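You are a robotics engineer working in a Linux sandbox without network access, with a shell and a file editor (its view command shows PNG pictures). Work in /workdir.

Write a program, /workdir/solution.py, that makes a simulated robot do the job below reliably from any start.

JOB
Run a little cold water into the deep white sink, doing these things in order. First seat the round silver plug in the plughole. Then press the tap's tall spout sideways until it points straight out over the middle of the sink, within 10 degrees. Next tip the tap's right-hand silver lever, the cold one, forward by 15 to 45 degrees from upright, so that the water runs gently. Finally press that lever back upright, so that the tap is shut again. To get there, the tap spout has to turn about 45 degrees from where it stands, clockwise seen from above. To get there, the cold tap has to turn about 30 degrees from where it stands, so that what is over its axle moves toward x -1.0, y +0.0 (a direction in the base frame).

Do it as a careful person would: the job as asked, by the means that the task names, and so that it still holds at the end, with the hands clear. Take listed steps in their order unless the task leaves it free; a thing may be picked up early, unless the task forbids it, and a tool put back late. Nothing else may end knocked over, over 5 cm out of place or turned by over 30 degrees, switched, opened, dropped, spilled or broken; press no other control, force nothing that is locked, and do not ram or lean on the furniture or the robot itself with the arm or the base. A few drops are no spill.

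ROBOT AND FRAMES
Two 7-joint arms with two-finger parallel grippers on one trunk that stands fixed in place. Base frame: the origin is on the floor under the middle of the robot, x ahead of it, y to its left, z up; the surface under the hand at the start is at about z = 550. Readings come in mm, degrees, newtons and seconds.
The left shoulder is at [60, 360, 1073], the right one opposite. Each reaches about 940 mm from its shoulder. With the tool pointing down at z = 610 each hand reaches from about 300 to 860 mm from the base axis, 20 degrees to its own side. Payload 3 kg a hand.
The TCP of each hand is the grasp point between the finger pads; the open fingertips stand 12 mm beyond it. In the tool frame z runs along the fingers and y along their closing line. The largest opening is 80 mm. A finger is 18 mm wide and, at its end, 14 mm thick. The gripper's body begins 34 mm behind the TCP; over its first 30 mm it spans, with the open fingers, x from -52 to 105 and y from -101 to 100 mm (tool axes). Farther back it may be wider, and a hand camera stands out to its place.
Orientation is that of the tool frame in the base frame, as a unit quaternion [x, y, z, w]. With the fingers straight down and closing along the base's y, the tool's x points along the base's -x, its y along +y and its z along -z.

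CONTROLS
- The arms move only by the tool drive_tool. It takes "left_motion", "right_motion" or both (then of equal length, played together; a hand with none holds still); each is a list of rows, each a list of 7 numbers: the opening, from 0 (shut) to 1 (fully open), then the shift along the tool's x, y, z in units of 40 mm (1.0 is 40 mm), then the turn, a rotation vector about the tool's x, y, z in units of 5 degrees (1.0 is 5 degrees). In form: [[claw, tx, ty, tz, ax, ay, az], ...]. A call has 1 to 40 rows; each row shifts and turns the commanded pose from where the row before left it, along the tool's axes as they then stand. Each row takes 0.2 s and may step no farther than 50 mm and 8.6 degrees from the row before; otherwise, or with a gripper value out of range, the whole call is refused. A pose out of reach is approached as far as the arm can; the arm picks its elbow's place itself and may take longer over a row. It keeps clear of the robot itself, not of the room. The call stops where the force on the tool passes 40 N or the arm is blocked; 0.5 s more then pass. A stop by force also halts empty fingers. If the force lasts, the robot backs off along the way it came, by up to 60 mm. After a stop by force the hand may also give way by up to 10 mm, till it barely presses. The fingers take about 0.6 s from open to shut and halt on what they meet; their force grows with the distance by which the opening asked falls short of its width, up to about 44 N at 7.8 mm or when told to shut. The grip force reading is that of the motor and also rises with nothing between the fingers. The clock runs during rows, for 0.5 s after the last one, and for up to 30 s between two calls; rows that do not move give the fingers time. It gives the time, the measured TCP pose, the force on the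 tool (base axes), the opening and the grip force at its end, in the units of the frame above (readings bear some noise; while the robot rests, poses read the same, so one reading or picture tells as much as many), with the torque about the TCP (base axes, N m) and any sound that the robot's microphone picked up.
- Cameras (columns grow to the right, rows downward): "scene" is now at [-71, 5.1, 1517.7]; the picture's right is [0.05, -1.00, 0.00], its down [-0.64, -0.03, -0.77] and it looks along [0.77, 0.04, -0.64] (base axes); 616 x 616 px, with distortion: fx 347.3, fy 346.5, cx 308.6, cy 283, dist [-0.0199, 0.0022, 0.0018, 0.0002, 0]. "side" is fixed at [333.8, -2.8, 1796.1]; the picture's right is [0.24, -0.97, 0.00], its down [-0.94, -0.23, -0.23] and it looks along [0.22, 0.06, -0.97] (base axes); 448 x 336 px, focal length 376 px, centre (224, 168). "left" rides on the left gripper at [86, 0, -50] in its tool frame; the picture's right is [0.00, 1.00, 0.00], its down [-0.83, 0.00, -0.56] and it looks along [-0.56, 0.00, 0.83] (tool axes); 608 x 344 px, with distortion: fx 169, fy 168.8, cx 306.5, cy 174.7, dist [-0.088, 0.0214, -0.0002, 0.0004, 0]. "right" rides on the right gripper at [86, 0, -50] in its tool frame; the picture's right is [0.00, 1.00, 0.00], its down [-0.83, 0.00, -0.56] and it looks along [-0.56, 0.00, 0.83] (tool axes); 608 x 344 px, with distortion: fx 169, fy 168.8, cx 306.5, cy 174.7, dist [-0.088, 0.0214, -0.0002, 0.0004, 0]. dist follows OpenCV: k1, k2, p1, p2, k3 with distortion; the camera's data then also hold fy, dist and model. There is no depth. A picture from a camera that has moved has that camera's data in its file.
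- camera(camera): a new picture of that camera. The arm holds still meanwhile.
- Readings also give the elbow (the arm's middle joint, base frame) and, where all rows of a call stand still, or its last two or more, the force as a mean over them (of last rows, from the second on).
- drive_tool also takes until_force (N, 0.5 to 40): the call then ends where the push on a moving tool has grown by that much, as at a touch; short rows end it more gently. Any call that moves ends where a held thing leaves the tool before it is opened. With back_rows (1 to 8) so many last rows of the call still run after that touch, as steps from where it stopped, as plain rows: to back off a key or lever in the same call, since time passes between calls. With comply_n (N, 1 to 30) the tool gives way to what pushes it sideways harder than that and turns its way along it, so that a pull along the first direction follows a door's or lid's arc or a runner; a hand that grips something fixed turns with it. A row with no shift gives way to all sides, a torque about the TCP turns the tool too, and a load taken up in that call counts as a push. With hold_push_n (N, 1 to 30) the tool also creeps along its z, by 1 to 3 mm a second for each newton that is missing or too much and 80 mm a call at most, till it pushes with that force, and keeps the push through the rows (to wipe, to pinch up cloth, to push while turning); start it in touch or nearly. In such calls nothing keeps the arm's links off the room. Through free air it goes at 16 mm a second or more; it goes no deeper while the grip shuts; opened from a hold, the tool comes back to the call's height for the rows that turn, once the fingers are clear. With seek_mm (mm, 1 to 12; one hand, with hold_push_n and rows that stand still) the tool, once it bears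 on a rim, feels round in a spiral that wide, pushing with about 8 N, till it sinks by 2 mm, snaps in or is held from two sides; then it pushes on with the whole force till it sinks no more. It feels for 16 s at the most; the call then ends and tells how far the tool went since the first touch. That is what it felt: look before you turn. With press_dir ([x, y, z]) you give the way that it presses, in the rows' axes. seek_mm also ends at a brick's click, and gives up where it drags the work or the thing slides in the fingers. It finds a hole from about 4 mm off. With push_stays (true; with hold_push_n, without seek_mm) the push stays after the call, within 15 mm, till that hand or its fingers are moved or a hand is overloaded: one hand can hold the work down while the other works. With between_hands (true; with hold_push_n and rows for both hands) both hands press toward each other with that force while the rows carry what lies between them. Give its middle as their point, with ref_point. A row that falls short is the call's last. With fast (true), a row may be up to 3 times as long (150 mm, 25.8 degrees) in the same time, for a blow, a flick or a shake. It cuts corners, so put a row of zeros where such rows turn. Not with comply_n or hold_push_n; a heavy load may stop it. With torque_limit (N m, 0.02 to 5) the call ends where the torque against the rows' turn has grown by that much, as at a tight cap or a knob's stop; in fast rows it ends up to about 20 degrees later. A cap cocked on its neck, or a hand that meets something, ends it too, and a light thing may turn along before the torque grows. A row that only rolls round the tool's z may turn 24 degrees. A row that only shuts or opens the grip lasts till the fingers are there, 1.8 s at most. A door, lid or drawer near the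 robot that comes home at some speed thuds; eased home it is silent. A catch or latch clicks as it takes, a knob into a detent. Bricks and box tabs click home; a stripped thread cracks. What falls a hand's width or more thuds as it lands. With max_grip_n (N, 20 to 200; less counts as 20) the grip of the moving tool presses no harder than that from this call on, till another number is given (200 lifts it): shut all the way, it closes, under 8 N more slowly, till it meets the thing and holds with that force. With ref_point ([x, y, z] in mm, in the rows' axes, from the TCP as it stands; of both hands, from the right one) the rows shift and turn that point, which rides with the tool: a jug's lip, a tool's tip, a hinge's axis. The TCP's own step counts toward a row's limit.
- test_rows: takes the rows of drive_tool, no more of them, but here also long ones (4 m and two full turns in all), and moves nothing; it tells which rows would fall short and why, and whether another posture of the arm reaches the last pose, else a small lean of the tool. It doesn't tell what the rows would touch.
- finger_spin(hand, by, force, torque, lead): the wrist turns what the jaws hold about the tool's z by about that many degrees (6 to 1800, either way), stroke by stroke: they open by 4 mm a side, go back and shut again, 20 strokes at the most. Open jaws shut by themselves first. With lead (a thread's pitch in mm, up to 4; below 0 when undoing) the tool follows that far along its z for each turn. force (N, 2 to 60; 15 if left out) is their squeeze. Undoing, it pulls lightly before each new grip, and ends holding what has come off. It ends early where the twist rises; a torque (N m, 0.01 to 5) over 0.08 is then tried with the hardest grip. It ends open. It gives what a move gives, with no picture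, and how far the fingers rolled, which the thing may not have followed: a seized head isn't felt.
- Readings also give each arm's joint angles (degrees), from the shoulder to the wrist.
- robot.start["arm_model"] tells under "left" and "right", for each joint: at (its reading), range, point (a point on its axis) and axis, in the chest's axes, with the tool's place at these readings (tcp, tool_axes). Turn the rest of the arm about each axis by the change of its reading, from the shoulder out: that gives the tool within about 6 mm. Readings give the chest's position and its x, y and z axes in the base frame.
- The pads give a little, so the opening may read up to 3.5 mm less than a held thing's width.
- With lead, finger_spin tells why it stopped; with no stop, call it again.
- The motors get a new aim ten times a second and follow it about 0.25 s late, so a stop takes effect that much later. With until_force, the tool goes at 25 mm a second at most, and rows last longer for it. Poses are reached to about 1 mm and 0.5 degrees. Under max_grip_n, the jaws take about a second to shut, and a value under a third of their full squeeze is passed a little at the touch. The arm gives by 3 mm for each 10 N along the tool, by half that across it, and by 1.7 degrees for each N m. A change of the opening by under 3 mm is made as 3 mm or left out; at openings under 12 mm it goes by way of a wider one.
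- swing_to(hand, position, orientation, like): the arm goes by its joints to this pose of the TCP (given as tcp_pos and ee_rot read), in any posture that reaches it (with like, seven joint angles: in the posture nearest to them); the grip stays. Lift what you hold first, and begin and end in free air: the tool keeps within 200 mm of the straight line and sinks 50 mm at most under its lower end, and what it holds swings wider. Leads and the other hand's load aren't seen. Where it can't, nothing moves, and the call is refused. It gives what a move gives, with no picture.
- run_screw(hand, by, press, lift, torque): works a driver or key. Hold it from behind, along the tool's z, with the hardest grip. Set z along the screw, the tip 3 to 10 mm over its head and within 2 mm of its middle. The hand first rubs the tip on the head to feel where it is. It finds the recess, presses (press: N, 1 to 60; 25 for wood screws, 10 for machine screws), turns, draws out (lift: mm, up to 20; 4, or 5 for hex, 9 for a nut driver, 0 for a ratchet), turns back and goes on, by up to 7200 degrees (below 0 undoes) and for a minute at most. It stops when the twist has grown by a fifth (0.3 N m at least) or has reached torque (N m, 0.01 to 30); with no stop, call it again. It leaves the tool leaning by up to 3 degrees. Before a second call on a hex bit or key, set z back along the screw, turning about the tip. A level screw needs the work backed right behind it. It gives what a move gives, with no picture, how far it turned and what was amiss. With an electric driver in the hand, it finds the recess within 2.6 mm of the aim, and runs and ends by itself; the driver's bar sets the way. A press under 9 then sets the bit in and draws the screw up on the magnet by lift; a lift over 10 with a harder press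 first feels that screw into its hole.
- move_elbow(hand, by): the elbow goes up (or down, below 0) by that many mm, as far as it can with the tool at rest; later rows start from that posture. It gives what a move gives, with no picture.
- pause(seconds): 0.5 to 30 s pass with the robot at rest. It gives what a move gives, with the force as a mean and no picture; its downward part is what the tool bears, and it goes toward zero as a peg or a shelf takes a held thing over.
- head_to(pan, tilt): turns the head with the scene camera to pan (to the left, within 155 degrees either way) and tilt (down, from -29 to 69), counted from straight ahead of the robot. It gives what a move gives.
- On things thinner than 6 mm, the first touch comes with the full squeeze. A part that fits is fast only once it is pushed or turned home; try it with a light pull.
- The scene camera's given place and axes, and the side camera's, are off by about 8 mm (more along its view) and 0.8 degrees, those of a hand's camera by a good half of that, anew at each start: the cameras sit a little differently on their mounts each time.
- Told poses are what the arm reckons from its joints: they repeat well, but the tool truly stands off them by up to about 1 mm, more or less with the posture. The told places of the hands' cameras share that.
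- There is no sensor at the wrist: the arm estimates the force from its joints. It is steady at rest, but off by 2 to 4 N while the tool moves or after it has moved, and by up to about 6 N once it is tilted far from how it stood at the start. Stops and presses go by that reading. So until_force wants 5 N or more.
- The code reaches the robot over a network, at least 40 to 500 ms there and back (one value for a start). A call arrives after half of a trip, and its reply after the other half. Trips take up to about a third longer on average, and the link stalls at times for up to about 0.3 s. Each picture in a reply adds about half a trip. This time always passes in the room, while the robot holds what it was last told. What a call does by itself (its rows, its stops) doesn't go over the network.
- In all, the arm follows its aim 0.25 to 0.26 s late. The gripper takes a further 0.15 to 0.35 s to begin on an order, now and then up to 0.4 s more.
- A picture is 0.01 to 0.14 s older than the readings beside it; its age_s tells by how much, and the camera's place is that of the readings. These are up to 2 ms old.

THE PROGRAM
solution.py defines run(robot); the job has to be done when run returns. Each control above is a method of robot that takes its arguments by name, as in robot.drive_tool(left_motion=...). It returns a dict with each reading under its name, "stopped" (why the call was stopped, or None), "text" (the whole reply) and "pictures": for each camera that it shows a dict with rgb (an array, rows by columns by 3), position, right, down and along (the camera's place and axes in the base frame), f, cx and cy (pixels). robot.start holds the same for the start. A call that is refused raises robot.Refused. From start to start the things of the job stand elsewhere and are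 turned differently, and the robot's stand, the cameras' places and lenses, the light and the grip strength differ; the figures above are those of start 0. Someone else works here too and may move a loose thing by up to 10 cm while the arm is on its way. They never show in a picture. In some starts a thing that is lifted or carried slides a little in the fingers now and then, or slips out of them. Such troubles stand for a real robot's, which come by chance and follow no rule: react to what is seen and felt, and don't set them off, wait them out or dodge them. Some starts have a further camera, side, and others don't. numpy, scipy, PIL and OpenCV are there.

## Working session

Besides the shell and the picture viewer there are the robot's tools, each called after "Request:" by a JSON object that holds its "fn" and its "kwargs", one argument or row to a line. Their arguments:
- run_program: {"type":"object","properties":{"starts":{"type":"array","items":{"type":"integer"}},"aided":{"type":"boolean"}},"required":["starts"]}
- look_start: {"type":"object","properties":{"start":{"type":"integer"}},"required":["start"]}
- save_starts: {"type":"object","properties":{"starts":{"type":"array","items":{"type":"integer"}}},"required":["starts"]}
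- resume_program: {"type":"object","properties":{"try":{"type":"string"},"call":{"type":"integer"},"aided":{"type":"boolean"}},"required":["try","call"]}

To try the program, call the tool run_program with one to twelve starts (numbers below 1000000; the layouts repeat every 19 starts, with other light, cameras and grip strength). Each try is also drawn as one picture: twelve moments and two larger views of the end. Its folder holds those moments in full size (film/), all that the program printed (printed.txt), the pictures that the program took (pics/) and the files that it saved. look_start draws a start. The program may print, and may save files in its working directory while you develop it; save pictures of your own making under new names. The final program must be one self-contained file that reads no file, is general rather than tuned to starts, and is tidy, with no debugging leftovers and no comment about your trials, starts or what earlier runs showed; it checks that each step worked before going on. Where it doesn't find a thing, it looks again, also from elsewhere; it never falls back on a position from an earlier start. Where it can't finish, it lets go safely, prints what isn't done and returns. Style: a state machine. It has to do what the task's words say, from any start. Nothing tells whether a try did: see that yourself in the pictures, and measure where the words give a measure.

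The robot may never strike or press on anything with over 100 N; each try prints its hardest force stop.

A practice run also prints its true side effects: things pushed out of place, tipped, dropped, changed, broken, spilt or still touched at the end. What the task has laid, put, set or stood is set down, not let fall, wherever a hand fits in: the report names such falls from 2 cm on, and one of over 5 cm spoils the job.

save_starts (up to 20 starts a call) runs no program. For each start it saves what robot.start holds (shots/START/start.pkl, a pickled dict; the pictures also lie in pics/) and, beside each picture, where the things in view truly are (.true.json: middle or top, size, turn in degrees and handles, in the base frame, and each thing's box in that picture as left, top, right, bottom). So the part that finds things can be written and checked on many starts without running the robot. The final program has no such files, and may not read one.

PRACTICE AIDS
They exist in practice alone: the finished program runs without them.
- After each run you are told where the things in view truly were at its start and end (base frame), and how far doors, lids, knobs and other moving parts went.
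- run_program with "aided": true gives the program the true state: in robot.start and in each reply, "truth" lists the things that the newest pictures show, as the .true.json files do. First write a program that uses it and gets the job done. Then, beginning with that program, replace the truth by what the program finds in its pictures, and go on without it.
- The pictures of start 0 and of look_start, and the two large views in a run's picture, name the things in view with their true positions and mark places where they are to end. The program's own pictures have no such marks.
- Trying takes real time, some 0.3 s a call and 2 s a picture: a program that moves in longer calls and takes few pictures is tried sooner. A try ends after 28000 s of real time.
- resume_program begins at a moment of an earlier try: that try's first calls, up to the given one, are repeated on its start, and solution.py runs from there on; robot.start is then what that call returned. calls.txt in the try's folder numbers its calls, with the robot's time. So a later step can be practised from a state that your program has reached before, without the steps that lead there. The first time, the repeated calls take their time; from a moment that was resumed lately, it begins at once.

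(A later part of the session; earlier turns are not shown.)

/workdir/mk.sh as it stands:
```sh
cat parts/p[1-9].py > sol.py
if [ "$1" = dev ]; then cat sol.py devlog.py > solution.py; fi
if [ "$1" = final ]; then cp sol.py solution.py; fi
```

```bash
cd /workdir; cat parts/p2.py
```

```text
# ---------------------------------------------------------------- the things of the job

FLOOR_Z, RIM_Z, LEDGE_FRONT = 550.0, 860.0, 205.0
SINK_OUTLINE = joined(
    *(line([-230, y, RIM_Z], [170, y, RIM_Z], 14) for y in (-279, -270, 272, 280)),
    *(line([220, y, RIM_Z], [310, y, RIM_Z], 6) for y in (-276, 276)),
    *(line([x, -240, RIM_Z], [x, 240, RIM_Z], 16) for x in (-265, 208, 319)))
DRAIN_EDGES = joined(circle(20.5, FLOOR_Z + 1, 24), circle(30.5, FLOOR_Z + 1, 24))
DRAIN_RING, DRAIN_SURROUND = circle(25.5, FLOOR_Z + 1, 16)[0], circle(54, FLOOR_Z, 16)[0]

KNOB_WIDTH, KNOB_HEIGHT = 20.0, 23.0
PLUG_OUTLINE = joined(circle(34, 3, 36), circle(8.8, 26, 16), circle(5.8, 5, 6, (110, 270)))

TAP_PLACE = np.array([272.0, 0.0, 0.0])
ARCH_RADIUS, ARCH_Z, NOZZLE_Z, SPOUT_RADIUS = 95.0, 1111.0, 1062.0, 11.5
AXLE_Z, LEVER_RADIUS = 910.0, 6.0
BLUE_CAP = np.array([0.0, -71.0, AXLE_Z])
COLD_LEVER = line([0, -68, 24], [0, -75.2, 78], 14)

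# The least scores at which a fit counts as having found its thing.
PADS_SEEN, SINK_SEEN, DRAIN_SEEN, PLUG_SEEN, SPOUT_SEEN, LEVER_SEEN = 2.0, 0.3, 0.45, 0.36, 0.15, 0.15


def spout_line():
    """Points and tangents of the spout's centre line, from the tap's axis, as it points straight out."""
    a = np.radians(np.linspace(0, 180, 25))[:, None]
    arch = ARCH_Z * Z + ARCH_RADIUS * ((np.cos(a) - 1) * X + np.sin(a) * Z), np.cos(a) * Z - np.sin(a) * X
    out = -2 * ARCH_RADIUS * X
    return joined(line(960 * Z, (ARCH_Z - 12) * Z, 12), arch, line(out + (ARCH_Z - 12) * Z, out + NOZZLE_Z * Z, 4))


SPOUT = spout_line()


def level(places):
    """The first two numbers of each place as a level shift, ready to be added to a curve."""
    return places[:, None, :2] @ np.eye(2, 3)


def ring_darkness(view, shifts):
    """How much darker than the sink's floor the drain's black ring looks, up to 1."""
    ring, floor = (view.sample(view.light, curve + shifts) for curve in (DRAIN_RING, DRAIN_SURROUND))
    return np.clip((floor - ring) / (floor + 1), -0.5, 0.6).mean(1) * (ring > 0).all(1) / 0.6


def drain_score(view, shifts):
    return (ring_darkness(view, shifts) + view.edges(DRAIN_EDGES[0] + shifts, DRAIN_EDGES[1]).mean(1)) / 2


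def fit_drain(view, near, span, step):
    """Fits the plughole's x and y."""
    return search(lambda places: drain_score(view, level(places)), near, span, step, keep=5)


def fit_sink(views, near, span, step):
    """Fits the sink's x, y and yaw."""
    def score(places):
        spin, shifts = turn(Z, -places[:, 2]), level(places)
        points, tangents = SINK_OUTLINE[0] @ spin + shifts, SINK_OUTLINE[1] @ spin
        return np.mean([0.7 * v.edges(points, tangents).mean(1) + 0.3 * drain_score(v, shifts) for v in views], 0)

    return search(score, near, span, step, keep=2)


def fit_plug(view, near, span, step, away_from=None):
    """Fits the middle of an upright plug's foot, leaving out what lies round away_from."""
    def score(feet):
        values = view.edges(PLUG_OUTLINE[0] + feet[:, None], PLUG_OUTLINE[1]).mean(1)
        if away_from is not None:
            values[np.linalg.norm((feet - away_from)[:, :2], axis=1) < 40] = -1
        return values

    return search(score, near, span, step, keep=5)


def fit_spout(views, near, span, step):
    """Fits the x and y of the tap's axis, and the spout's angle anticlockwise from straight out."""
    def score(places):
        spin = turn(Z, -places[:, 2])
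        points, tangents = SPOUT[0] @ spin + level(places), SPOUT[1] @ spin
        return np.mean([view.tube_edges(points, tangents, SPOUT_RADIUS).mean(1) for view in views], 0)

    return search(score, near, span, step, keep=3)


def find_tap_by_cap(view, near):
    """The tap's place by the blue cap on the cold lever's hub, or None."""
    shifts = np.array(list(itertools.product(range(-24, 25), range(-30, 31), [0])))
    red, green, blue = view.sample(view.tone, near + BLUE_CAP + shifts[None])[0].T
    blueness = blue - np.maximum(red, green)
    weights = np.maximum(blueness - (blueness.max() + np.median(blueness)) / 2, 0)
    if blueness.max() - np.median(blueness) < 1.5 or not 40 < np.count_nonzero(weights) < 600:
        return None
    return near + weights @ shifts / weights.sum()


def fit_lever(view, tap):
    """Fits the cold lever's forward lean."""
    def score(leans):
        spin = turn(Y, leans[:, 0])
        return view.tube_edges(COLD_LEVER[0] @ spin + tap + AXLE_Z * Z, COLD_LEVER[1] @ spin, LEVER_RADIUS).mean(1)

    return search(score, [40.0], 48, 1, keep=3)
```

```bash
cd /workdir; cat parts/p3.py
```

```text
# ---------------------------------------------------------------- keeping clear

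class Room:
    """What the arms have to keep clear of."""

    BOXES = np.array([
        [[-290, -285, 530], [-262, 285, RIM_Z]],        # the sink's front
        [[-290, 262, 530], [220, 285, RIM_Z]],          # its left side
        [[-290, -285, 530], [220, -262, RIM_Z]],        # its right side
        [[200, -280, 530], [322, 280, RIM_Z]],          # its back and ledge
        [[500, -2000, 0], [600, 2000, 3000]],           # the wall
        [[25, -2000, 0], [500, -297, 912]],             # the worktop
        [[60, -700, 900], [250, -355, 1025]],           # the mangle's board
        [[240, -760, 900], [375, -325, 1172]],          # the mangle
        [[105, 285, 1370], [500, 1200, 1470]],          # the airer
        [[200, 400, 1170], [420, 1200, 1440]],          # its towels
        [[280, -630, 1490], [500, -380, 1800]]])        # the peg hanger

    def __init__(self):
        self.tap = TAP_PLACE
        self.spout = None

    def tap_balls(self):
        """Centres and radii of balls that wrap the tap; the spout is left out while its angle is None."""
        parts = [(line(870 * Z, 940 * Z, 8)[0], 23), (line(950 * Z, ARCH_Z * Z, 16)[0], 13),
                 (line([0, -64, AXLE_Z], [0, 64, AXLE_Z], 12)[0], 12),
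                 *((line([0, 66 * side, 920], [0, 76 * side, 990], 10)[0], 7) for side in (-1, 1))]
        if self.spout is not None:
            parts.append((SPOUT[0] @ turn(Z, -self.spout), 14))
        return joined(*((points + self.tap, np.full(len(points), radius)) for points, radius in parts))

    def clearance(self, centres, radii):
        """The least gap between some balls and the room."""
        outside = np.maximum(self.BOXES[:, 0] - centres[:, None], centres[:, None] - self.BOXES[:, 1])
        to_boxes = np.linalg.norm(np.maximum(outside, 0), axis=2).min(1)
        tap_centres, tap_radii = self.tap_balls()
        to_tap = (np.linalg.norm(centres[:, None] - tap_centres, axis=2) - tap_radii).min(1)
        return float((np.minimum(to_boxes, to_tap) - radii).min())


class Arm:
    """An arm's kinematics and bulk, in the base frame."""

    HAND_BALLS = [*(([0, y, z], 34) for y in (-70, -35, 0, 35, 70) for z in (-66, -90)),
                  ([86, 0, -55], 26), ([50, 0, -80], 22),
                  ([0, 0, -119], 52), ([0, 0, -157], 50), ([0, 0, -207], 56), ([0, 0, -249], 48)]

    def __init__(self, start, side):
        model, chest = start['arm_model'][side], np.asarray(start['chest position'])
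        self.at, self.range = np.array(model['at']), np.array(model['range'])
        self.points, self.axes = np.array(model['point']) + chest, unit(model['axis'])
        self.tcp = np.array(model['tcp']) + chest
        self.tool = Rotation.from_matrix(np.transpose(model['tool_axes'])).as_matrix()
        self.forearm_side = 1 if side == 'right' else -1

    def forward(self, joints):
        """The tool's position and axes, and a point on each joint's axis with its direction."""
        spins = Rotation.from_rotvec(self.axes * (joints - self.at)[:, None], degrees=True).as_matrix()
        spin, shift, points, axes = np.eye(3), np.zeros(3), [], []
        for point, axis, own in zip(self.points, self.axes, spins):
            points.append(spin @ point + shift)
            axes.append(spin @ axis)
            spin = spin @ own
            shift = points[-1] - spin @ point
        return spin @ self.tcp + shift, spin @ self.tool, np.array(points), np.array(axes)

    def solve(self, joints, position, axes):
        """The nearest joint angles that give a pose, or None."""
        for _ in range(25):
            tcp, tool, points, directions = self.forward(joints)
            error = np.append((position - tcp) / 300, Rotation.from_matrix(axes @ tool.T).as_rotvec())
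            if np.abs(error).max() < 2e-3:
                return joints
            jacobian = np.hstack([np.cross(directions, tcp - points) / 300, directions]).T
            change = jacobian.T @ np.linalg.solve(jacobian @ jacobian.T + 1e-3 * np.eye(6), error)
            joints = np.clip(joints + np.degrees(change), self.range[:, 0] + 2, self.range[:, 1] - 2)
        return None

    def balls(self, joints):
        """Centres and radii of balls that wrap the arm and the hand, all but its fingers."""
        tcp, tool, points, axes = self.forward(joints)
        elbow, wrist = points[3], points[5]
        back, aside = axes[4] * np.sign(axes[4] @ (elbow - wrist)), self.forearm_side * axes[5]
        forearm = ((0, 0, 56), (0, 80, 52), (84, 80, 45), (134, 65, 45), (184, 35, 50), (244, 0, 56), (314, 0, 58), (384, 0, 60))
        balls = [(points[2], 62), (elbow + 45 * axes[3], 62), (elbow - 45 * axes[3], 62),
                 *((wrist + along * back + out * aside, radius) for along, out, radius in forearm),
                 *((tcp + tool @ place, radius) for place, radius in self.HAND_BALLS)]
        return tuple(np.array(part) for part in zip(*balls))


def steps(start, poses, stride, twist):
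    """The poses that lead from start through poses, at most stride mm and twist degrees apart."""
    for end in poses:
        spin = turn_between(start[1], end[1])
        count = max(1, int(np.ceil(max(distance(start[0], end[0]) / stride, np.linalg.norm(spin) / twist))))
        for part in np.arange(1, count + 1) / count:
            yield (start[0] + part * (end[0] - start[0]),
                   start[1] @ Rotation.from_rotvec(part * spin, degrees=True).as_matrix())
        start = end


# ---------------------------------------------------------------- the robot

class Rig:
    """The robot, commanded and read in the sink's frame. A pose is a pair of position and tool axes."""

    LEAST_GAP = 5.0

    def __init__(self, robot, room):
        self.robot, self.room, self.readings = robot, room, robot.start
        self.origin, self.axes = np.zeros(3), np.eye(3)
        self.arms = {side: Arm(robot.start, side) for side in HANDS}
        self.claw = dict.fromkeys(HANDS, 1.0)
        self.camera_offsets = {}

    def set_frame(self, x, y, yaw):
        self.origin, self.axes = np.array([x, y, 0.0]), turn(Z, yaw)

    def pose(self, side):
        position = np.asarray(self.readings[f'{side}_tcp_pos'], float)
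        axes = Rotation.from_quat(self.readings[f'{side}_ee_rot']).as_matrix()
        return (position - self.origin) @ self.axes, self.axes.T @ axes

    def opening(self, side):
        return self.readings[f'{side}_opening']

    def picture(self, camera):
        return self.robot.camera(camera=camera)['pictures'][camera]

    def view(self, camera, picture=None):
        """A new picture of a camera, or the given one. The first with open fingers calibrates a hand's."""
        picture = picture or self.picture(camera)
        eye = (np.asarray(picture['position']) - self.origin) @ self.axes
        axes = self.axes.T @ np.column_stack([picture['right'], picture['down'], picture['along']])
        if camera in HANDS:
            position, tool = self.pose(camera)
            if camera not in self.camera_offsets and self.opening(camera) > 79:
                offset, score = fit_camera_offset(View(picture, (eye - position) @ tool, tool.T @ axes))
                if score > PADS_SEEN:
                    self.camera_offsets[camera] = offset
            eye = eye + tool @ self.camera_offsets.get(camera, np.zeros(3))
        return View(picture, eye, axes)

    def gap_at(self, side, joints):
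        centres, radii = self.arms[side].balls(joints)
        return self.room.clearance((centres - self.origin) @ self.axes, radii)

    def gap_along(self, side, poses):
        """The least gap between arm and room on the way through poses; -inf where it is out of reach."""
        joints = np.array(self.readings[f'{side}_joint angles'], float)
        leaving, least = self.gap_at(side, joints) - 2, np.inf
        for position, axes in steps(self.pose(side), poses, 25, 6):
            joints = self.arms[side].solve(joints, self.origin + self.axes @ position, self.axes @ axes)
            if joints is None:
                return -np.inf
            gap = self.gap_at(side, joints)
            if gap < leaving or gap > 40:
                leaving, least = np.inf, min(least, gap)
        return least

    def drive(self, side, poses, stride, **options):
        """Drives a hand through poses, if the arm has room for it. Tells whether it was stopped."""
        if self.gap_along(side, poses) < self.LEAST_GAP:
            raise Trouble(f'the {side} arm has no clear way')
        rows, last = [], self.pose(side)
        for pose in steps(last, poses, stride, 7):
            shift, spin = (pose[0] - last[0]) @ last[1], turn_between(last[1], pose[1])
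            rows.append([self.claw[side], *(shift / 40).tolist(), *(spin / 5).tolist()])
            last = pose
        for first in range(0, len(rows), 40):
            self.readings = self.robot.drive_tool(**{f'{side}_motion': rows[first:first + 40]}, **options)
            if self.readings['stopped']:
                return True
        return False

    def move(self, side, *poses, stride=35, **options):
        """Moves a hand through free air and makes sure that it arrives."""
        for way, near_enough in ((poses, 2.5), (poses[-1:], 5.0)):
            if self.drive(side, way, stride, **options):
                raise Trouble(f'the {side} hand was stopped on its way')
            position, axes = self.pose(side)
            miss = max(distance(position, poses[-1][0]), 2 * np.linalg.norm(turn_between(axes, poses[-1][1])))
            if miss < near_enough:
                return
            if miss > 25:
                break
        raise Trouble(f'the {side} hand fell short of its aim')

    def set_claw(self, side, claw):
        self.claw[side] = claw
        self.readings = self.robot.drive_tool(**{f'{side}_motion': [[claw, 0, 0, 0, 0, 0, 0]] * 3})

    def press_down(self, side, force):
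        way = (-Z @ self.pose(side)[1]).tolist()
        rows = [[self.claw[side], 0, 0, 0, 0, 0, 0]] * 8
        self.readings = self.robot.drive_tool(**{f'{side}_motion': rows}, hold_push_n=force, press_dir=way)

    def turn_head(self, pan, tilt):
        self.readings = self.robot.head_to(pan=pan, tilt=tilt)
```

```bash
cd /workdir; cat parts/p4.py; cat devlog.py; cat h_drop.py; cat fake.py; cat ot.py
```

```text
# ---------------------------------------------------------------- the hands' poses

LEFT_REST = np.array([-60.0, 300.0, 1100.0]), DOWN
RIGHT_REST = np.array([-50.0, -330.0, 1250.0]), DOWN
PLUG_LOOKS = ([140, 170, 1020], [-80, 0, 930], [120, 60, 1000], [-40, 60, 820], [-40, -60, 820])
GRASPS = [(0, 0), (0, 8), (-30, 8), (-60, 8), (-90, 8), (-60, 16), (-90, 16), (-75, 25), (-90, 25), (0, 14), (-30, 16), (-45, 25)]
KNOB_CLAW, HOVER, DRAIN_LOOK_Z = 0.6, 55.0, FLOOR_Z + 125

FINGER_TO_SPOUT = 25.5
LEVER_AXES = tool_axes(turn(Z, 62) @ turn(Y, 43) @ X, -X)
# Places of the TCP at the cold lever: behind the axle and above it.
BEHIND_LEVER, LEVER_OPEN, LEVER_SHUT = np.array([[40.0, 77.0], [-16.0, 66.0], [-22.0, 68.0]])


def in_basin(position):
    return position[0] < LEDGE_FRONT and position[2] < RIM_Z


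def left_way(start, goal):
    """Poses from start to goal that pass over the sink's rim where only one of them lies in the basin."""
    if in_basin(start[0]) == in_basin(goal[0]):
        return [goal]
    outer = goal if in_basin(start[0]) else start
    return [(np.array([np.clip(outer[0][0], -20, 70), np.clip(outer[0][1], -90, 90), RIM_Z + 75]), outer[1]), goal]


def grasp_axes(yaw, tilt):
    """Fingers down, tilted away from their camera, the hand turned about the vertical."""
    return turn(Z, yaw) @ turn(Y, -tilt) @ DOWN


def spout_pose(tap, angle, aside, back=0.0):
    """Fingers square to the arch's outer bend, so far aside of it (to the left) and back from it."""
    spin = turn(Z, angle)
    outward, left = spin @ turn(Y, 50) @ -X, spin @ Y
    middle = tap + ARCH_Z * Z - ARCH_RADIUS * spin @ X
    return middle + (ARCH_RADIUS + back) * outward + aside * left, tool_axes(-outward, left)


def lever_pose(tap, place, back=0.0):
    """Fingers from above on the right, at a place in the cold lever's plane or so far back from it."""
    return tap + [place[0], -74, AXLE_Z + place[1]] - back * LEVER_AXES[:, 2], LEVER_AXES


# ---------------------------------------------------------------- the job

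class Job:
    """The state machine. Each state is a method that does one step, checks it and names the next state."""

    TRIES = 6

    def __init__(self, robot):
        self.room = Room()
        self.rig = Rig(robot, self.room)
        self.start_pictures = robot.start['pictures']
        self.drain = np.array([0.0, 0.0, FLOOR_Z + 1])
        self.plug = self.seat_axes = self.plug_from_tcp = None
        self.lean, self.press_force = 0.0, 12.0
        self.undone = ['seat the plug', 'turn the spout', 'open the cold tap', 'shut the cold tap']
        self.after_trouble = {
            self.survey: self.survey,
            self.make_room: self.make_room,
            self.find_plug: self.find_plug,
            self.grasp_plug: self.find_plug,
            self.carry_plug: self.carry_plug,
            self.seat_plug: self.carry_plug,
            self.check_plug: self.find_plug,
            self.turn_spout: self.turn_spout,
            self.open_tap: self.open_tap,
            self.shut_tap: self.shut_tap}

    def run(self):
        state, visits = self.survey, Counter()
        while state and visits[state] < self.TRIES:
            visits[state] += 1
            try:
                state = state()
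            except (Trouble, self.rig.robot.Refused) as trouble:
                print(f'{state.__name__}: {trouble}')
                state = self.after_trouble[state]
        self.leave()
        print('Not done: ' + ', '.join(self.undone) if self.undone else 'The job is done.')

    def tick_off(self, step, remark):
        if step in self.undone:
            self.undone.remove(step)
        print(remark)

    # ---- finding the sink

    def survey(self):
        rig = self.rig
        pictures, self.start_pictures = self.start_pictures, {}
        if not pictures:
            pan, tilt = rig.readings['head pan, tilt']
            rig.turn_head(pan=-20 if pan > 0 else 20, tilt=35 if tilt > 45 else 55)
            pictures = {camera: rig.picture(camera) for camera in ('scene', *HANDS)}
        rig.set_frame(0, 0, 0)
        scene = rig.view('scene', pictures['scene'])
        drain, _ = fit_drain(scene, [550, 0], [350, 400], 5)
        rough, score = fit_sink([scene], [*drain, 0], [8, 8, 40], [8, 8, 1])
        if score < SINK_SEEN:
            raise Trouble('the sink is not in sight')
        sink, score = fit_sink([rig.view(side, pictures[side]) for side in HANDS], rough, [48, 48, 3], [4, 4, 1])
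        rig.set_frame(*(sink if score > SINK_SEEN else rough))
        views = [rig.view(side, pictures[side]) for side in HANDS]
        (_, _, self.room.spout), _ = fit_spout(views, [*TAP_PLACE[:2], 0], [6, 6, 90], [3, 3, 2])
        self.plug = self.spot_plug(views[0])
        return self.make_room

    def make_room(self):
        """Takes the right hand out of the left one's way, and the left one down from under the airer."""
        rig = self.rig
        rig.move('right', RIGHT_REST)
        position, axes = rig.pose('left')
        rig.move('left', (np.array([min(position[0], 140), min(position[1], 190), 1080]), axes))
        return self.find_plug if self.plug is None else self.grasp_plug

    # ---- the plug

    def move_left(self, pose):
        self.rig.move('left', *left_way(self.rig.pose('left'), pose))

    def raise_left(self):
        """Lifts the left hand straight up off the ledge or the sink's floor, if it is down there."""
        position, axes = self.rig.pose('left')
        missing = (FLOOR_Z if in_basin(position) else RIM_Z) + KNOB_HEIGHT + HOVER - position[2]
        if missing > 5:
            self.rig.move('left', (position + missing * Z, axes), stride=15)

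    def holds_plug(self):
        return self.rig.claw['left'] == 0 and abs(self.rig.opening('left') - KNOB_WIDTH) < 4

    def spot_plug(self, view):
        """Where the plug stands, on the ledge or in the basin, or None."""
        drain_open = drain_score(view, level(self.drain[None]))[0] > DRAIN_SEEN
        fits = [fit_plug(view, [262, 0, RIM_Z], [54, 270, 0], 3, away_from=self.room.tap),
                fit_plug(view, [-32, 0, FLOOR_Z], [192, 228, 0], 3, away_from=self.drain if drain_open else None)]
        place, score = max(fits, key=lambda fit: fit[1])
        return place if score > PLUG_SEEN else None

    def find_plug(self):
        rig = self.rig
        rig.set_claw('left', KNOB_CLAW)
        self.raise_left()
        for look in PLUG_LOOKS:
            self.move_left((np.array(look, float), DOWN))
            self.plug = self.spot_plug(rig.view('left'))
            if self.plug is not None:
                return self.grasp_plug
        raise Trouble('the plug is not in sight')

    def plan_grasp(self):
        """The tool axes at the plug and at the plughole: the plainest that leave the arm room."""
        start, knob = self.rig.pose('left'), self.plug + KNOB_HEIGHT * Z
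        best = Rig.LEAST_GAP, None
        for yaw, tilt in GRASPS:
            axes, seat_axes = grasp_axes(yaw, tilt), grasp_axes(yaw if tilt < 12 else -90, tilt)
            above, over_drain = (knob + HOVER * Z, axes), (self.drain + 120 * Z, seat_axes)
            gap = self.rig.gap_along('left', [*left_way(start, above), (knob, axes), above, *left_way(above, over_drain),
                                              (self.drain + 15 * Z, seat_axes)])
            if gap > best[0]:
                best = gap, (axes, seat_axes)
            if gap > 18:
                break
        if best[1] is None:
            raise Trouble('the hand has no room at the plug')
        return best[1]

    def grasp_plug(self):
        rig = self.rig
        axes, self.seat_axes = self.plan_grasp()
        rig.claw['left'] = KNOB_CLAW
        self.move_left((self.plug + (KNOB_HEIGHT + HOVER) * Z, axes))
        view = rig.view('left')
        plug, score = fit_plug(view, self.plug, [16, 16, 0], 1)
        if score < PLUG_SEEN:
            print('The plug is not where it was seen.')
            self.plug = self.spot_plug(view)
            return self.find_plug if self.plug is None else self.grasp_plug
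        knob = plug + KNOB_HEIGHT * Z
        rig.move('left', (knob + 25 * Z, axes), (knob, axes), stride=5, until_force=12)
        rig.set_claw('left', 0)
        if not self.holds_plug():
            raise Trouble('the fingers missed the knob')
        return self.carry_plug

    def carry_plug(self):
        rig = self.rig
        self.raise_left()
        if self.holds_plug():
            self.move_left((np.append(self.drain[:2], DRAIN_LOOK_Z), self.seat_axes))
        if not self.holds_plug():
            print('The plug has left the fingers.')
            return self.find_plug
        view = rig.view('left')
        drain, score = fit_drain(view, self.drain[:2], 30, 2)
        if score < DRAIN_SEEN:
            raise Trouble('the plughole is not in sight')
        self.drain = np.append(drain, self.drain[2])
        tcp = rig.pose('left')[0]
        plug, score = fit_plug(view, tcp - KNOB_HEIGHT * Z, [8, 8, 6], 1)
        self.plug_from_tcp = plug - tcp
        return self.seat_plug

    def seat_plug(self):
        rig = self.rig
        seated = self.drain - self.plug_from_tcp
        rig.move('left', (seated + 14 * Z, self.seat_axes), stride=15)
        if not self.holds_plug():
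            return self.carry_plug
        if not rig.drive('left', [(seated - 18 * Z, self.seat_axes)], 1.5, until_force=7):
            raise Trouble('the plug met no seat')
        rig.press_down('left', 26)
        rig.set_claw('left', KNOB_CLAW)
        return self.check_plug

    def check_plug(self):
        self.raise_left()
        view = self.rig.view('left')
        self.plug, score = fit_plug(view, self.drain, [30, 30, 0], 1)
        if score < PLUG_SEEN:
            raise Trouble('the plug is not in sight')
        off = distance(self.plug, self.drain)
        if off > 6:
            print(f'The plug lies {off:.0f} mm off the plughole.')
            return self.grasp_plug
        self.move_left(LEFT_REST)
        self.tick_off('seat the plug', f'The plug is seated, {off:.1f} mm from the middle.')
        return self.turn_spout

    # ---- the spout

    def look_at_spout(self):
        rig, room = self.rig, self.room
        for aside, back in ((-55, 120), (-90, 150), (-20, 160)):
            rig.move('right', spout_pose(room.tap, np.clip(room.spout, -15, 60), aside, back))
            (_, _, angle), score = fit_spout([rig.view('right')], [*room.tap[:2], 0], [6, 6, 90], [3, 3, 1.5])
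            if score > SPOUT_SEEN:
                room.spout = angle
                return angle
        raise Trouble('the spout is not in sight')

    def turn_spout(self):
        rig, room = self.rig, self.room
        rig.claw['right'] = 0
        angle = self.look_at_spout()
        if abs(angle) < 5:
            self.tick_off('turn the spout', f'The spout points out over the sink, {angle:.0f} degrees off.')
            return self.open_tap
        side = -np.sign(angle)
        rig.move('right', spout_pose(room.tap, angle, 55 * side, 60), spout_pose(room.tap, angle, 55 * side), stride=20)
        sweep = np.linspace(angle, 0, int(abs(angle) / 3) + 2)
        room.spout = None
        try:
            rig.drive('right', [spout_pose(room.tap, a, FINGER_TO_SPOUT * side) for a in sweep], 4.2)
        finally:
            position = rig.pose('right')[0]
            room.spout = min(sweep, key=lambda a: distance(spout_pose(room.tap, a, FINGER_TO_SPOUT * side)[0], position))
        rig.move('right', spout_pose(room.tap, room.spout, 55 * side), spout_pose(room.tap, room.spout, 55 * side, 60), stride=20)
        return self.turn_spout

    # ---- the cold lever

    def way_round_spout(self):
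        return self.room.tap + [-150, -170, 1230], spout_pose(self.room.tap, 25, 0)[1]

    def at_lever(self):
        return self.rig.pose('right')[0][2] < ARCH_Z

    def leave_lever(self):
        """Draws the right hand back along its fingers, if they are beside the lever."""
        position, axes = self.rig.pose('right')
        depth = (position - lever_pose(self.room.tap, LEVER_SHUT, 55)[0])[1] / LEVER_AXES[1, 2]
        if self.at_lever() and depth > 15:
            self.rig.move('right', (position - depth * axes[:, 2], axes), stride=12)

    def look_at_lever(self):
        rig, room = self.rig, self.room
        self.leave_lever()
        if not self.at_lever():
            rig.move('right', self.way_round_spout(), lever_pose(room.tap, (0, 68), 130))
        for x, back in ((20, 60), (-10, 60), (40, 90)):
            rig.move('right', lever_pose(room.tap, (x, 68), back), stride=20)
            view = rig.view('right')
            tap = find_tap_by_cap(view, room.tap)
            if tap is not None:
                (lean,), score = fit_lever(view, tap)
                if score > LEVER_SEEN:
                    room.tap, self.lean = tap, lean
                    return lean
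        raise Trouble('the cold lever is not in sight')

    def open_tap(self):
        rig = self.rig
        lean = self.look_at_lever()
        if lean > 20:
            if lean <= 45:
                self.tick_off('open the cold tap', f'The cold lever leans forward by {lean:.0f} degrees.')
            return self.shut_tap
        tap = self.room.tap
        rig.move('right', lever_pose(tap, BEHIND_LEVER, 50), lever_pose(tap, BEHIND_LEVER), stride=8)
        rig.drive('right', [lever_pose(tap, LEVER_OPEN)], 3)
        position, axes = rig.pose('right')
        rig.drive('right', [(position + 12 * X, axes)], 6)
        return self.open_tap

    def shut_tap(self):
        rig, tap = self.rig, self.room.tap
        self.leave_lever()
        lean = np.radians(max(self.lean, 5))
        before = -85 * np.sin(lean) - 36, 70 * np.cos(lean)
        rig.move('right', lever_pose(tap, before, 55), stride=20)
        rig.move('right', lever_pose(tap, before), stride=6)
        rig.drive('right', [lever_pose(tap, LEVER_SHUT - [12, 0])], 3)
        felt_stop = rig.drive('right', [lever_pose(tap, LEVER_SHUT + [14, 0])], 0.8, until_force=self.press_force)
        position, axes = rig.pose('right')
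        home = felt_stop and position[0] - tap[0] > LEVER_SHUT[0] - 4
        rig.drive('right', [(position - 15 * X, axes)], 6)
        lean = self.look_at_lever()
        if not home or lean > 4:
            self.press_force = min(self.press_force + 8, 32)
            raise Trouble(f'the lever still leans by {lean:.0f} degrees')
        self.tick_off('shut the cold tap', 'The cold lever is upright again.')
        return None

    # ---- the end

    def leave(self):
        """Sets down what is still held and takes both hands clear."""
        for step in (self.set_plug_down, self.rest_right, self.rest_left):
            try:
                step()
            except (Trouble, self.rig.robot.Refused) as trouble:
                print(f'{step.__name__}: {trouble}')

    def set_plug_down(self):
        if self.holds_plug():
            position, axes = self.rig.pose('left')
            below = RIM_Z if position[0] > LEDGE_FRONT else FLOOR_Z
            self.rig.drive('left', [(np.append(position[:2], below + 10), axes)], 4, until_force=8)
            self.rig.set_claw('left', KNOB_CLAW)

    def rest_right(self):
        if self.at_lever():
            self.leave_lever()
            self.rig.move('right', lever_pose(self.room.tap, (0, 68), 130), self.way_round_spout())

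    def rest_left(self):
        if self.rig.pose('left')[0][2] < LEFT_REST[0][2] - 50 and not self.holds_plug():
            self.raise_left()
            self.move_left(LEFT_REST)


def run(robot):
    Job(robot).run()


# ---- development logging
import pickle as _pk, builtins as _b
def _log(*a):
    with open('dev.txt','a') as f: _b.print(*a,file=f)
def print(*a):
    _log(*a); _b.print(*a)
_recs=[]
def _r(x):
    return np.round(np.asarray(x,float),1).tolist()
def _wrapfit(name):
    f=globals()[name]
    def g(*a,**k):
        o=f(*a,**k)
        _log('   ',name,(_r(o[0]),round(o[1],2)) if isinstance(o,tuple) else (None if o is None else _r(o))); return o
    globals()[name]=g
for _n in [n for n in list(globals()) if n.startswith('fit_') or n.startswith('find_')]: _wrapfit(_n)
_drive=Rig.drive
def _d(self,side,poses,stride,**o):
    g=self.gap_along(side,poses); s=_drive(self,side,poses,stride,**o); L=self.readings
    _log('  ',side[0],'to',_r(poses[-1][0]),'at',_r(self.pose(side)[0]),'gap',_r(g),'t',L['time_s'],'F',L[side+'_wrist_force'],'op',L[side+'_opening'],'q',np.round(L[side+'_joint angles']).astype(int).tolist(),o or '',('STOP '+L['stopped'][:90]) if s else '',[k+':'+str(L[k]) for k in L if any(w in k for w in('sound','hear','click','thud'))] or '')
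    return s
Rig.drive=_d
_view=Rig.view
def _v(self,camera,picture=None):
    tr=None
    if picture is None:
        rep=self.robot.camera(camera=camera); picture=rep['pictures'][camera]; tr=rep.get('truth')
    v=_view(self,camera,picture)
    import inspect
    rec=dict(tag=inspect.stack()[1].function,cam=camera,pic=picture,eye=v.eye,axes=v.axes,origin=self.origin,frame=self.axes,truth=tr,pose=self.pose(camera) if camera in HANDS else None)
    _recs.append(1); _pk.dump(rec,open(f'v{len(_recs):02d}_{rec["tag"]}.pkl','wb'))
    if tr: _log('    TRUTH',len(_recs),[(t['name'],t['now'] if 'now' in t else _r((np.array(t.get('centre',t.get('top')))-self.origin)@self.axes),t.get('tilt','')) for t in tr if t['name'] in('plug','tap spout','cold tap','deep sink plug hole')])
    return v
Rig.view=_v
def run(robot):
    j=Job(robot); rig=j.rig; rng=np.random.default_rng(int(sum(robot.start['pictures']['scene']['rgb'][300,300].astype(int))))
    j.survey(); j.make_room()
    def truth():
        for c in('left','right','scene'):
            t=[t for t in robot.camera(camera=c)['truth'] if t['name']=='plug']
            if t: return t[0]
    GRASPS.extend([(y,t) for t in(8,16,25) for y in(-150,-120,30,60,90)])
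    for k in range(6):
        try:
            st=j.grasp_plug()
            if st!=j.carry_plug: st=j.grasp_plug()
            j.raise_left()
            top=np.array([250,200,938.]),j.seat_axes
            j.move_left(top)
            way=list(steps(rig.pose('left'),left_way(top,(np.array([0,0,675.]),j.seat_axes)),35,7)); n=int(rng.integers(0,8)); rows=[]; last=rig.pose('left')
            for i,p in enumerate(way[:n+4]):
                rows.append([0. if i<n else .6,*((p[0]-last[0])@last[1]/40).tolist(),*(turn_between(last[1],p[1])/5).tolist()]); last=p
            rig.readings=robot.drive_tool(left_motion=rows); rig.claw['left']=.6; rig.readings=robot.pause(seconds=4)
            j.move_left((np.array([-60,0,930.]),DOWN)); t=truth(); p=(np.array(t['centre'])-rig.origin)@rig.axes
            print('drop',n,p.round(),'tilt',t['tilt'],t.get('foot_top_z'))
            j.plug=np.append(p[:2],RIM_Z if p[2]>800 else FLOOR_Z)
            if t['tilt']>15:
                print(t); rig.view('left'); q=np.clip(p[:2],[-120,-120],[80,120])
                j.move_left((np.append(q,j.plug[2]+130),DOWN)); rig.view('left'); return
        except Trouble as e:
            print(e); return
# kinematic dry run: no physics, perception answered from the truth
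from ot import *
import sol as M
from sol import *
class Fake:
    class Refused(Exception): pass
    def __init__(s,i):
        s.start=start(i); s.L=dict(s.start); s.arms={h:Arm(s.start,h) for h in HANDS}; s.marg=999
    def drive_tool(s,until_force=None,**k):
        (key,rows),=[x for x in k.items() if x[0].endswith('motion')]; h=key[:-7]; L=s.L=dict(s.L); L['stopped']=None
        p,R=pose(L,h); q=np.array(L[h+'_joint angles'],float)
        for r in rows:
            r=np.array(r); p=p+R@r[1:4]*40; R=R@Rotation.from_rotvec(r[4:]*5,degrees=True).as_matrix(); q=s.arms[h].solve(q,p,R)
            s.marg=min(s.marg,np.minimum(q-s.arms[h].range[:,0],s.arms[h].range[:,1]-q).min())
            if until_force and h=='left' and p[2]<573: L['stopped']='f'; break
            if until_force and h=='right' and p[0]>s.H[0]+272-22: L['stopped']='f'; break
        L[h+'_tcp_pos']=p; L[h+'_ee_rot']=Rotation.from_matrix(R).as_quat(); L[h+'_joint angles']=q; L[h+'_opening']=max(20,80*rows[-1][0]); return L
def dry(i,plug=(269,220,860),verbose=False,H=None):
    f=Fake(i); f.H=H=hole(i) if H is None else H; j=Job(f); j.rig.set_frame(H[0],H[1],0); j.room.spout=45.; j.plug=np.array(plug,float); j.rig.view=lambda *a:None
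    sp=iter([45,0]); lv=iter([0,30,0]); gaps={}
    M.fit_plug=lambda v,near,*a,**k:(np.array(near,float),1); M.fit_drain=lambda *a:(np.zeros(2),1); M.fit_spout=lambda *a:((272,0,next(sp)),1)
    M.find_tap_by_cap=lambda v,n:n; M.fit_lever=lambda *a:((next(lv),),1); j.tick_off=lambda *a:None
    d0=j.rig.drive
    def d(side,poses,stride,**o):
        g=j.rig.gap_along(side,poses); gaps[name]=min(gaps.get(name,999),g)
        if verbose: print(name,side,poses[-1][0].round(),round(g,1),np.round(f.L[side+'_joint angles']))
        return d0(side,poses,stride,**o)
    j.rig.drive=d; st=j.make_room; info=''
    try:
        while st:
            name=st.__name__; st=st()
            if name=='grasp_plug':
                R=j.rig.pose('left')[1]; info=f'yaw {np.degrees(np.arctan2(-R[0,1],R[1,1])):.0f} tilt {np.degrees(np.arccos(-R[2,2].clip(-1,1))):.0f}'
        name='leave'; j.leave()
    except Trouble as e: info+=f' FAIL {name} {e}'
    print(i,H[:2],plug,info,{k[:7]:round(min(max(v,-99),99)) for k,v in gaps.items()},'joint margin',round(f.marg))
if __name__=='__main__':
    t=time.time()
    for i in range(19): dry(i)
    print(time.time()-t)
import sys,pickle,glob,json,time,numpy as np,cv2
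sys.path.insert(0,'parts')
from vis_dev import hole
from mont import mont
from scipy.spatial.transform import Rotation
def start(i): return pickle.load(open(f'shots/{i}/start.pkl','rb'))
def pose(s,h): return np.array(s[h+'_tcp_pos'],float),Rotation.from_quat(s[h+'_ee_rot']).as_matrix()
def mkview(M,s,cam,off=None,H=(0,0,0)):
    p=s['pictures'][cam]; eye=np.array(p['position'],float)
    if off is not None: eye=eye+pose(s,cam)[1]@off
    return M.View(p,eye-[H[0],H[1],0],np.column_stack([p['right'],p['down'],p['along']]))
def snapd(run,n): return pickle.load(open(glob.glob(f'runs/{run:03d}_*/snap_{n:02d}_*')[0],'rb'))
def draw(v,pts,crop=None,k=3,col=(255,0,0),im=None):
    im=cv2.resize((v.tone**2).clip(0,255).astype(np.uint8),None,fx=k,fy=k,interpolation=cv2.INTER_CUBIC)
    c,r=v.pixels(np.asarray(pts,float))
    for a,b in zip(c.ravel(),r.ravel()): cv2.circle(im,(int((a+.5)*k),int((b+.5)*k)),1,col,-1)
    if crop:
        a,b=int(np.median(c)*k),int(np.median(r)*k); im=np.pad(im,((crop*4,)*2,(crop*4,)*2,(0,0)))[b+3*crop:b+5*crop,a+3*crop:a+5*crop]
    return im
def recs(pat,tag):
    import sol as M
    for f in sorted(glob.glob(f'runs/{pat}/v*_{tag}.pkl')):
        r=pickle.load(open(f,'rb')); r['f']=f; r['v']=M.View(r['pic'],r['eye'],r['axes'])
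        r['T']={t['name']:dict(t,p=(np.array(t.get('centre',t.get('top')))-r['origin'])@r['frame']) for t in r['truth'] or []}
        yield r
```

```bash
cd /workdir; sh mk.sh dev; ls runs
```

```text
002_start0
003_start0
004_start0
005_start0
007_start1
008_start2
008_start3
008_start4
008_start5
008_start6
008_start7
008_start8
008_start9
009_start10
009_start11
009_start12
009_start13
009_start14
```

Request:
{"fn": "run_program", "kwargs": {
  "starts": [6,7,9],
  "aided": true
}}

```text
start 6: the program ran to its end; ended at 93 s after 41 calls; force stops 1, the hardest at 40 N; side effects: none; picture: runs/010_start6/film.png
truly, at the start (base frame, mm): plug middle [734.0, 220.0, 873.0], turned -90.0 degrees; deep sink plug hole top [465.0, 0.0, 550.0], turned -90.0 degrees; tap spout middle [682.0, -55.0, 1130.0], turned to 45.0 degrees (shut 0.0, open 60.0); cold tap middle [737.0, -64.0, 931.0], turned to -0.0 degrees (shut 0.0, open 85.0); mangle pressure screw middle [770.0, -530.0, 1201.0], turned to 0.0 degrees (shut 0.0, open 270.0); hot tap middle [737.0, 64.0, 931.0], turned to 0.0 degrees (shut 0.0, open 85.0); mangle roller yoke middle [770.0, -530.0, 1092.0], slid to 0.0 (shut 0.0, open 4.0)
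truly, at the end (base frame, mm): plug middle [464.0, -2.0, 564.0], turned -94.0 degrees; deep sink plug hole top [465.0, 0.0, 550.0], turned -90.0 degrees; tap spout middle [659.0, -1.0, 1130.0], turned to 0.7 degrees (shut 0.0, open 60.0); cold tap middle [737.0, -64.0, 931.0], turned to -0.0 degrees (shut 0.0, open 85.0); heated airer switch middle [577.0, 330.0, 1416.0], turned to -10.0 degrees (shut -10.0, open 10.0); mangle pressure screw middle [770.0, -530.0, 1201.0], turned to 0.0 degrees (shut 0.0, open 270.0); hot tap middle [737.0, 64.0, 931.0], turned to 0.0 degrees (shut 0.0, open 85.0); mangle roller yoke middle [770.0, -530.0, 1092.0], slid to 0.0 (shut 0.0, open 4.0); mangle top roller middle [770.0, -530.0, 1052.0], turned to 0.0 degrees (shut 0.0, open 360.0)
truly, parts that move: tap spout turns from 0 (shut) to 60 (open) degrees: 45 at the start, 0.7 to 45 on the way, 0.7 at the end; cold tap turns from 0 (shut) to 85 (open) degrees: -0 at the start, -0 to 31.3 on the way, -0 at the end; mangle pressure screw turns from 0 (shut) to 270 (open) degrees: 0 at the start, 0 to 0 on the way, 0 at the end; hot tap turns from 0 (shut) to 85 (open) degrees: 0 at the start, 0 to 0 on the way, 0 at the end; mangle roller yoke slides from 0 (shut) to 4 (open) mm: 0 at the start, 0 to 0 on the way, 0 at the end; mangle top roller turns from 0 (shut) to 360 (open) degrees: 0 at the start, 0 to 0 on the way, 0 at the end; heated airer switch turns from -10 (shut) to 10 (open) degrees: -10 at the start, -10 to -10 on the way, -10 at the end; mangle crank turns from 0 (shut) to 360 (open) degrees: -0 at the start, -0 to -0 on the way, -0 at the end
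The plug is seated, 1.3 mm from the middle.
The spout points out over the sink, 1 degrees off.
The cold lever leans forward by 31 degrees.
The cold lever is upright again.
The job is done.

start 7: the program ran to its end; ended at 91 s after 43 calls; force stops 0; side effects: none; picture: runs/010_start7/film.png
truly, at the start (base frame, mm): plug middle [784.0, 270.0, 873.0], turned -90.0 degrees; deep sink plug hole top [515.0, 50.0, 550.0], turned -90.0 degrees; tap spout middle [732.0, -5.0, 1130.0], turned to 45.0 degrees (shut 0.0, open 60.0); cold tap middle [787.0, -14.0, 931.0], turned to -0.0 degrees (shut 0.0, open 85.0); heated airer switch middle [627.0, 380.0, 1416.0], turned to -10.0 degrees (shut -10.0, open 10.0); mangle pressure screw middle [820.0, -480.0, 1201.0], turned to 0.0 degrees (shut 0.0, open 270.0); mangle roller yoke middle [820.0, -480.0, 1092.0], slid to 0.0 (shut 0.0, open 4.0); mangle top roller middle [820.0, -480.0, 1052.0], turned to 0.0 degrees (shut 0.0, open 360.0); hot tap middle [787.0, 113.0, 931.0], turned to 0.0 degrees (shut 0.0, open 85.0); carousel peg middle [830.0, -398.0, 1545.0], turned to -0.0 degrees (shut 0.0, open 17.0); mangle crank middle [820.0, -493.0, 995.0], turned to -0.0 degrees (shut 0.0, open 360.0); carousel peg middle [815.0, -460.0, 1545.0], turned to -0.0 degrees (shut 0.0, open 17.0); carousel peg middle [870.0, -347.0, 1545.0], turned to -0.0 degrees (shut 0.0, open 17.0)
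truly, at the end (base frame, mm): plug middle [514.0, 52.0, 564.0], turned -86.0 degrees; deep sink plug hole top [515.0, 50.0, 550.0], turned -90.0 degrees; tap spout middle [709.0, 53.0, 1130.0], turned to -2.7 degrees (shut 0.0, open 60.0); cold tap middle [787.0, -14.0, 931.0], turned to -0.0 degrees (shut 0.0, open 85.0); heated airer switch middle [627.0, 380.0, 1416.0], turned to -10.0 degrees (shut -10.0, open 10.0); mangle pressure screw middle [820.0, -480.0, 1201.0], turned to 0.0 degrees (shut 0.0, open 270.0); hot tap middle [787.0, 113.0, 931.0], turned to 0.0 degrees (shut 0.0, open 85.0); mangle roller yoke middle [820.0, -480.0, 1092.0], slid to 0.0 (shut 0.0, open 4.0); mangle top roller middle [820.0, -480.0, 1052.0], turned to 0.0 degrees (shut 0.0, open 360.0)
truly, parts that move: tap spout turns from 0 (shut) to 60 (open) degrees: 45 at the start, -2.7 to 45 on the way, -2.7 at the end; cold tap turns from 0 (shut) to 85 (open) degrees: -0 at the start, -0 to 31.5 on the way, -0 at the end; heated airer switch turns from -10 (shut) to 10 (open) degrees: -10 at the start, -10 to -10 on the way, -10 at the end; mangle pressure screw turns from 0 (shut) to 270 (open) degrees: 0 at the start, 0 to 0 on the way, 0 at the end; mangle roller yoke slides from 0 (shut) to 4 (open) mm: 0 at the start, 0 to 0 on the way, 0 at the end; mangle top roller turns from 0 (shut) to 360 (open) degrees: 0 at the start, 0 to 0 on the way, 0 at the end; hot tap turns from 0 (shut) to 85 (open) degrees: 0 at the start, 0 to 0 on the way, 0 at the end; carousel peg turns from 0 (shut) to 17 (open) degrees: -0 at the start, -0 to -0 on the way, -0 at the end
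The plug is seated, 1.6 mm from the middle.
The spout points out over the sink, -2 degrees off.
The cold lever leans forward by 30 degrees.
The cold lever is upright again.
The job is done.

start 9: the program ran to its end; ended at 88 s after 41 calls; force stops 1, the hardest at 40 N; side effects: none; picture: runs/010_start9/film.png
truly, at the start (base frame, mm): plug middle [734.0, 170.0, 873.0], turned -90.0 degrees; deep sink plug hole top [465.0, -50.0, 550.0], turned -90.0 degrees; tap spout middle [682.0, -105.0, 1130.0], turned to 45.0 degrees (shut 0.0, open 60.0); cold tap middle [737.0, -114.0, 931.0], turned to -0.0 degrees (shut 0.0, open 85.0); heated airer switch middle [577.0, 280.0, 1416.0], turned to -10.0 degrees (shut -10.0, open 10.0); mangle pressure screw middle [770.0, -580.0, 1201.0], turned to 0.0 degrees (shut 0.0, open 270.0)
truly, at the end (base frame, mm): plug middle [465.0, -53.0, 564.0], turned -90.0 degrees; deep sink plug hole top [465.0, -50.0, 550.0], turned -90.0 degrees; tap spout middle [659.0, -51.0, 1130.0], turned to 0.5 degrees (shut 0.0, open 60.0); cold tap middle [737.0, -114.0, 931.0], turned to -0.0 degrees (shut 0.0, open 85.0); heated airer switch middle [577.0, 280.0, 1416.0], turned to -10.0 degrees (shut -10.0, open 10.0); mangle pressure screw middle [770.0, -580.0, 1201.0], turned to 0.0 degrees (shut 0.0, open 270.0); hot tap middle [737.0, 14.0, 931.0], turned to 0.0 degrees (shut 0.0, open 85.0); mangle roller yoke middle [770.0, -580.0, 1092.0], slid to 0.0 (shut 0.0, open 4.0); mangle top roller middle [770.0, -580.0, 1052.0], turned to 0.0 degrees (shut 0.0, open 360.0)
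truly, parts that move: tap spout turns from 0 (shut) to 60 (open) degrees: 45 at the start, 0.5 to 45 on the way, 0.5 at the end; cold tap turns from 0 (shut) to 85 (open) degrees: -0 at the start, -0 to 31.6 on the way, -0 at the end; heated airer switch turns from -10 (shut) to 10 (open) degrees: -10 at the start, -10 to -10 on the way, -10 at the end; mangle pressure screw turns from 0 (shut) to 270 (open) degrees: 0 at the start, 0 to 0 on the way, 0 at the end; mangle roller yoke slides from 0 (shut) to 4 (open) mm: 0 at the start, 0 to 0 on the way, 0 at the end; hot tap turns from 0 (shut) to 85 (open) degrees: 0 at the start, 0 to 0 on the way, 0 at the end; carousel peg turns from 0 (shut) to 17 (open) degrees: -0 at the start, -0 to -0 on the way, -0 at the end; carousel peg turns from 0 (shut) to 17 (open) degrees: -0 at the start, -0 to -0 on the way, -0 at the end
The plug is seated, 3.0 mm from the middle.
The spout points out over the sink, 1 degrees off.
The cold lever leans forward by 31 degrees.
The cold lever is upright again.
The job is done.
```

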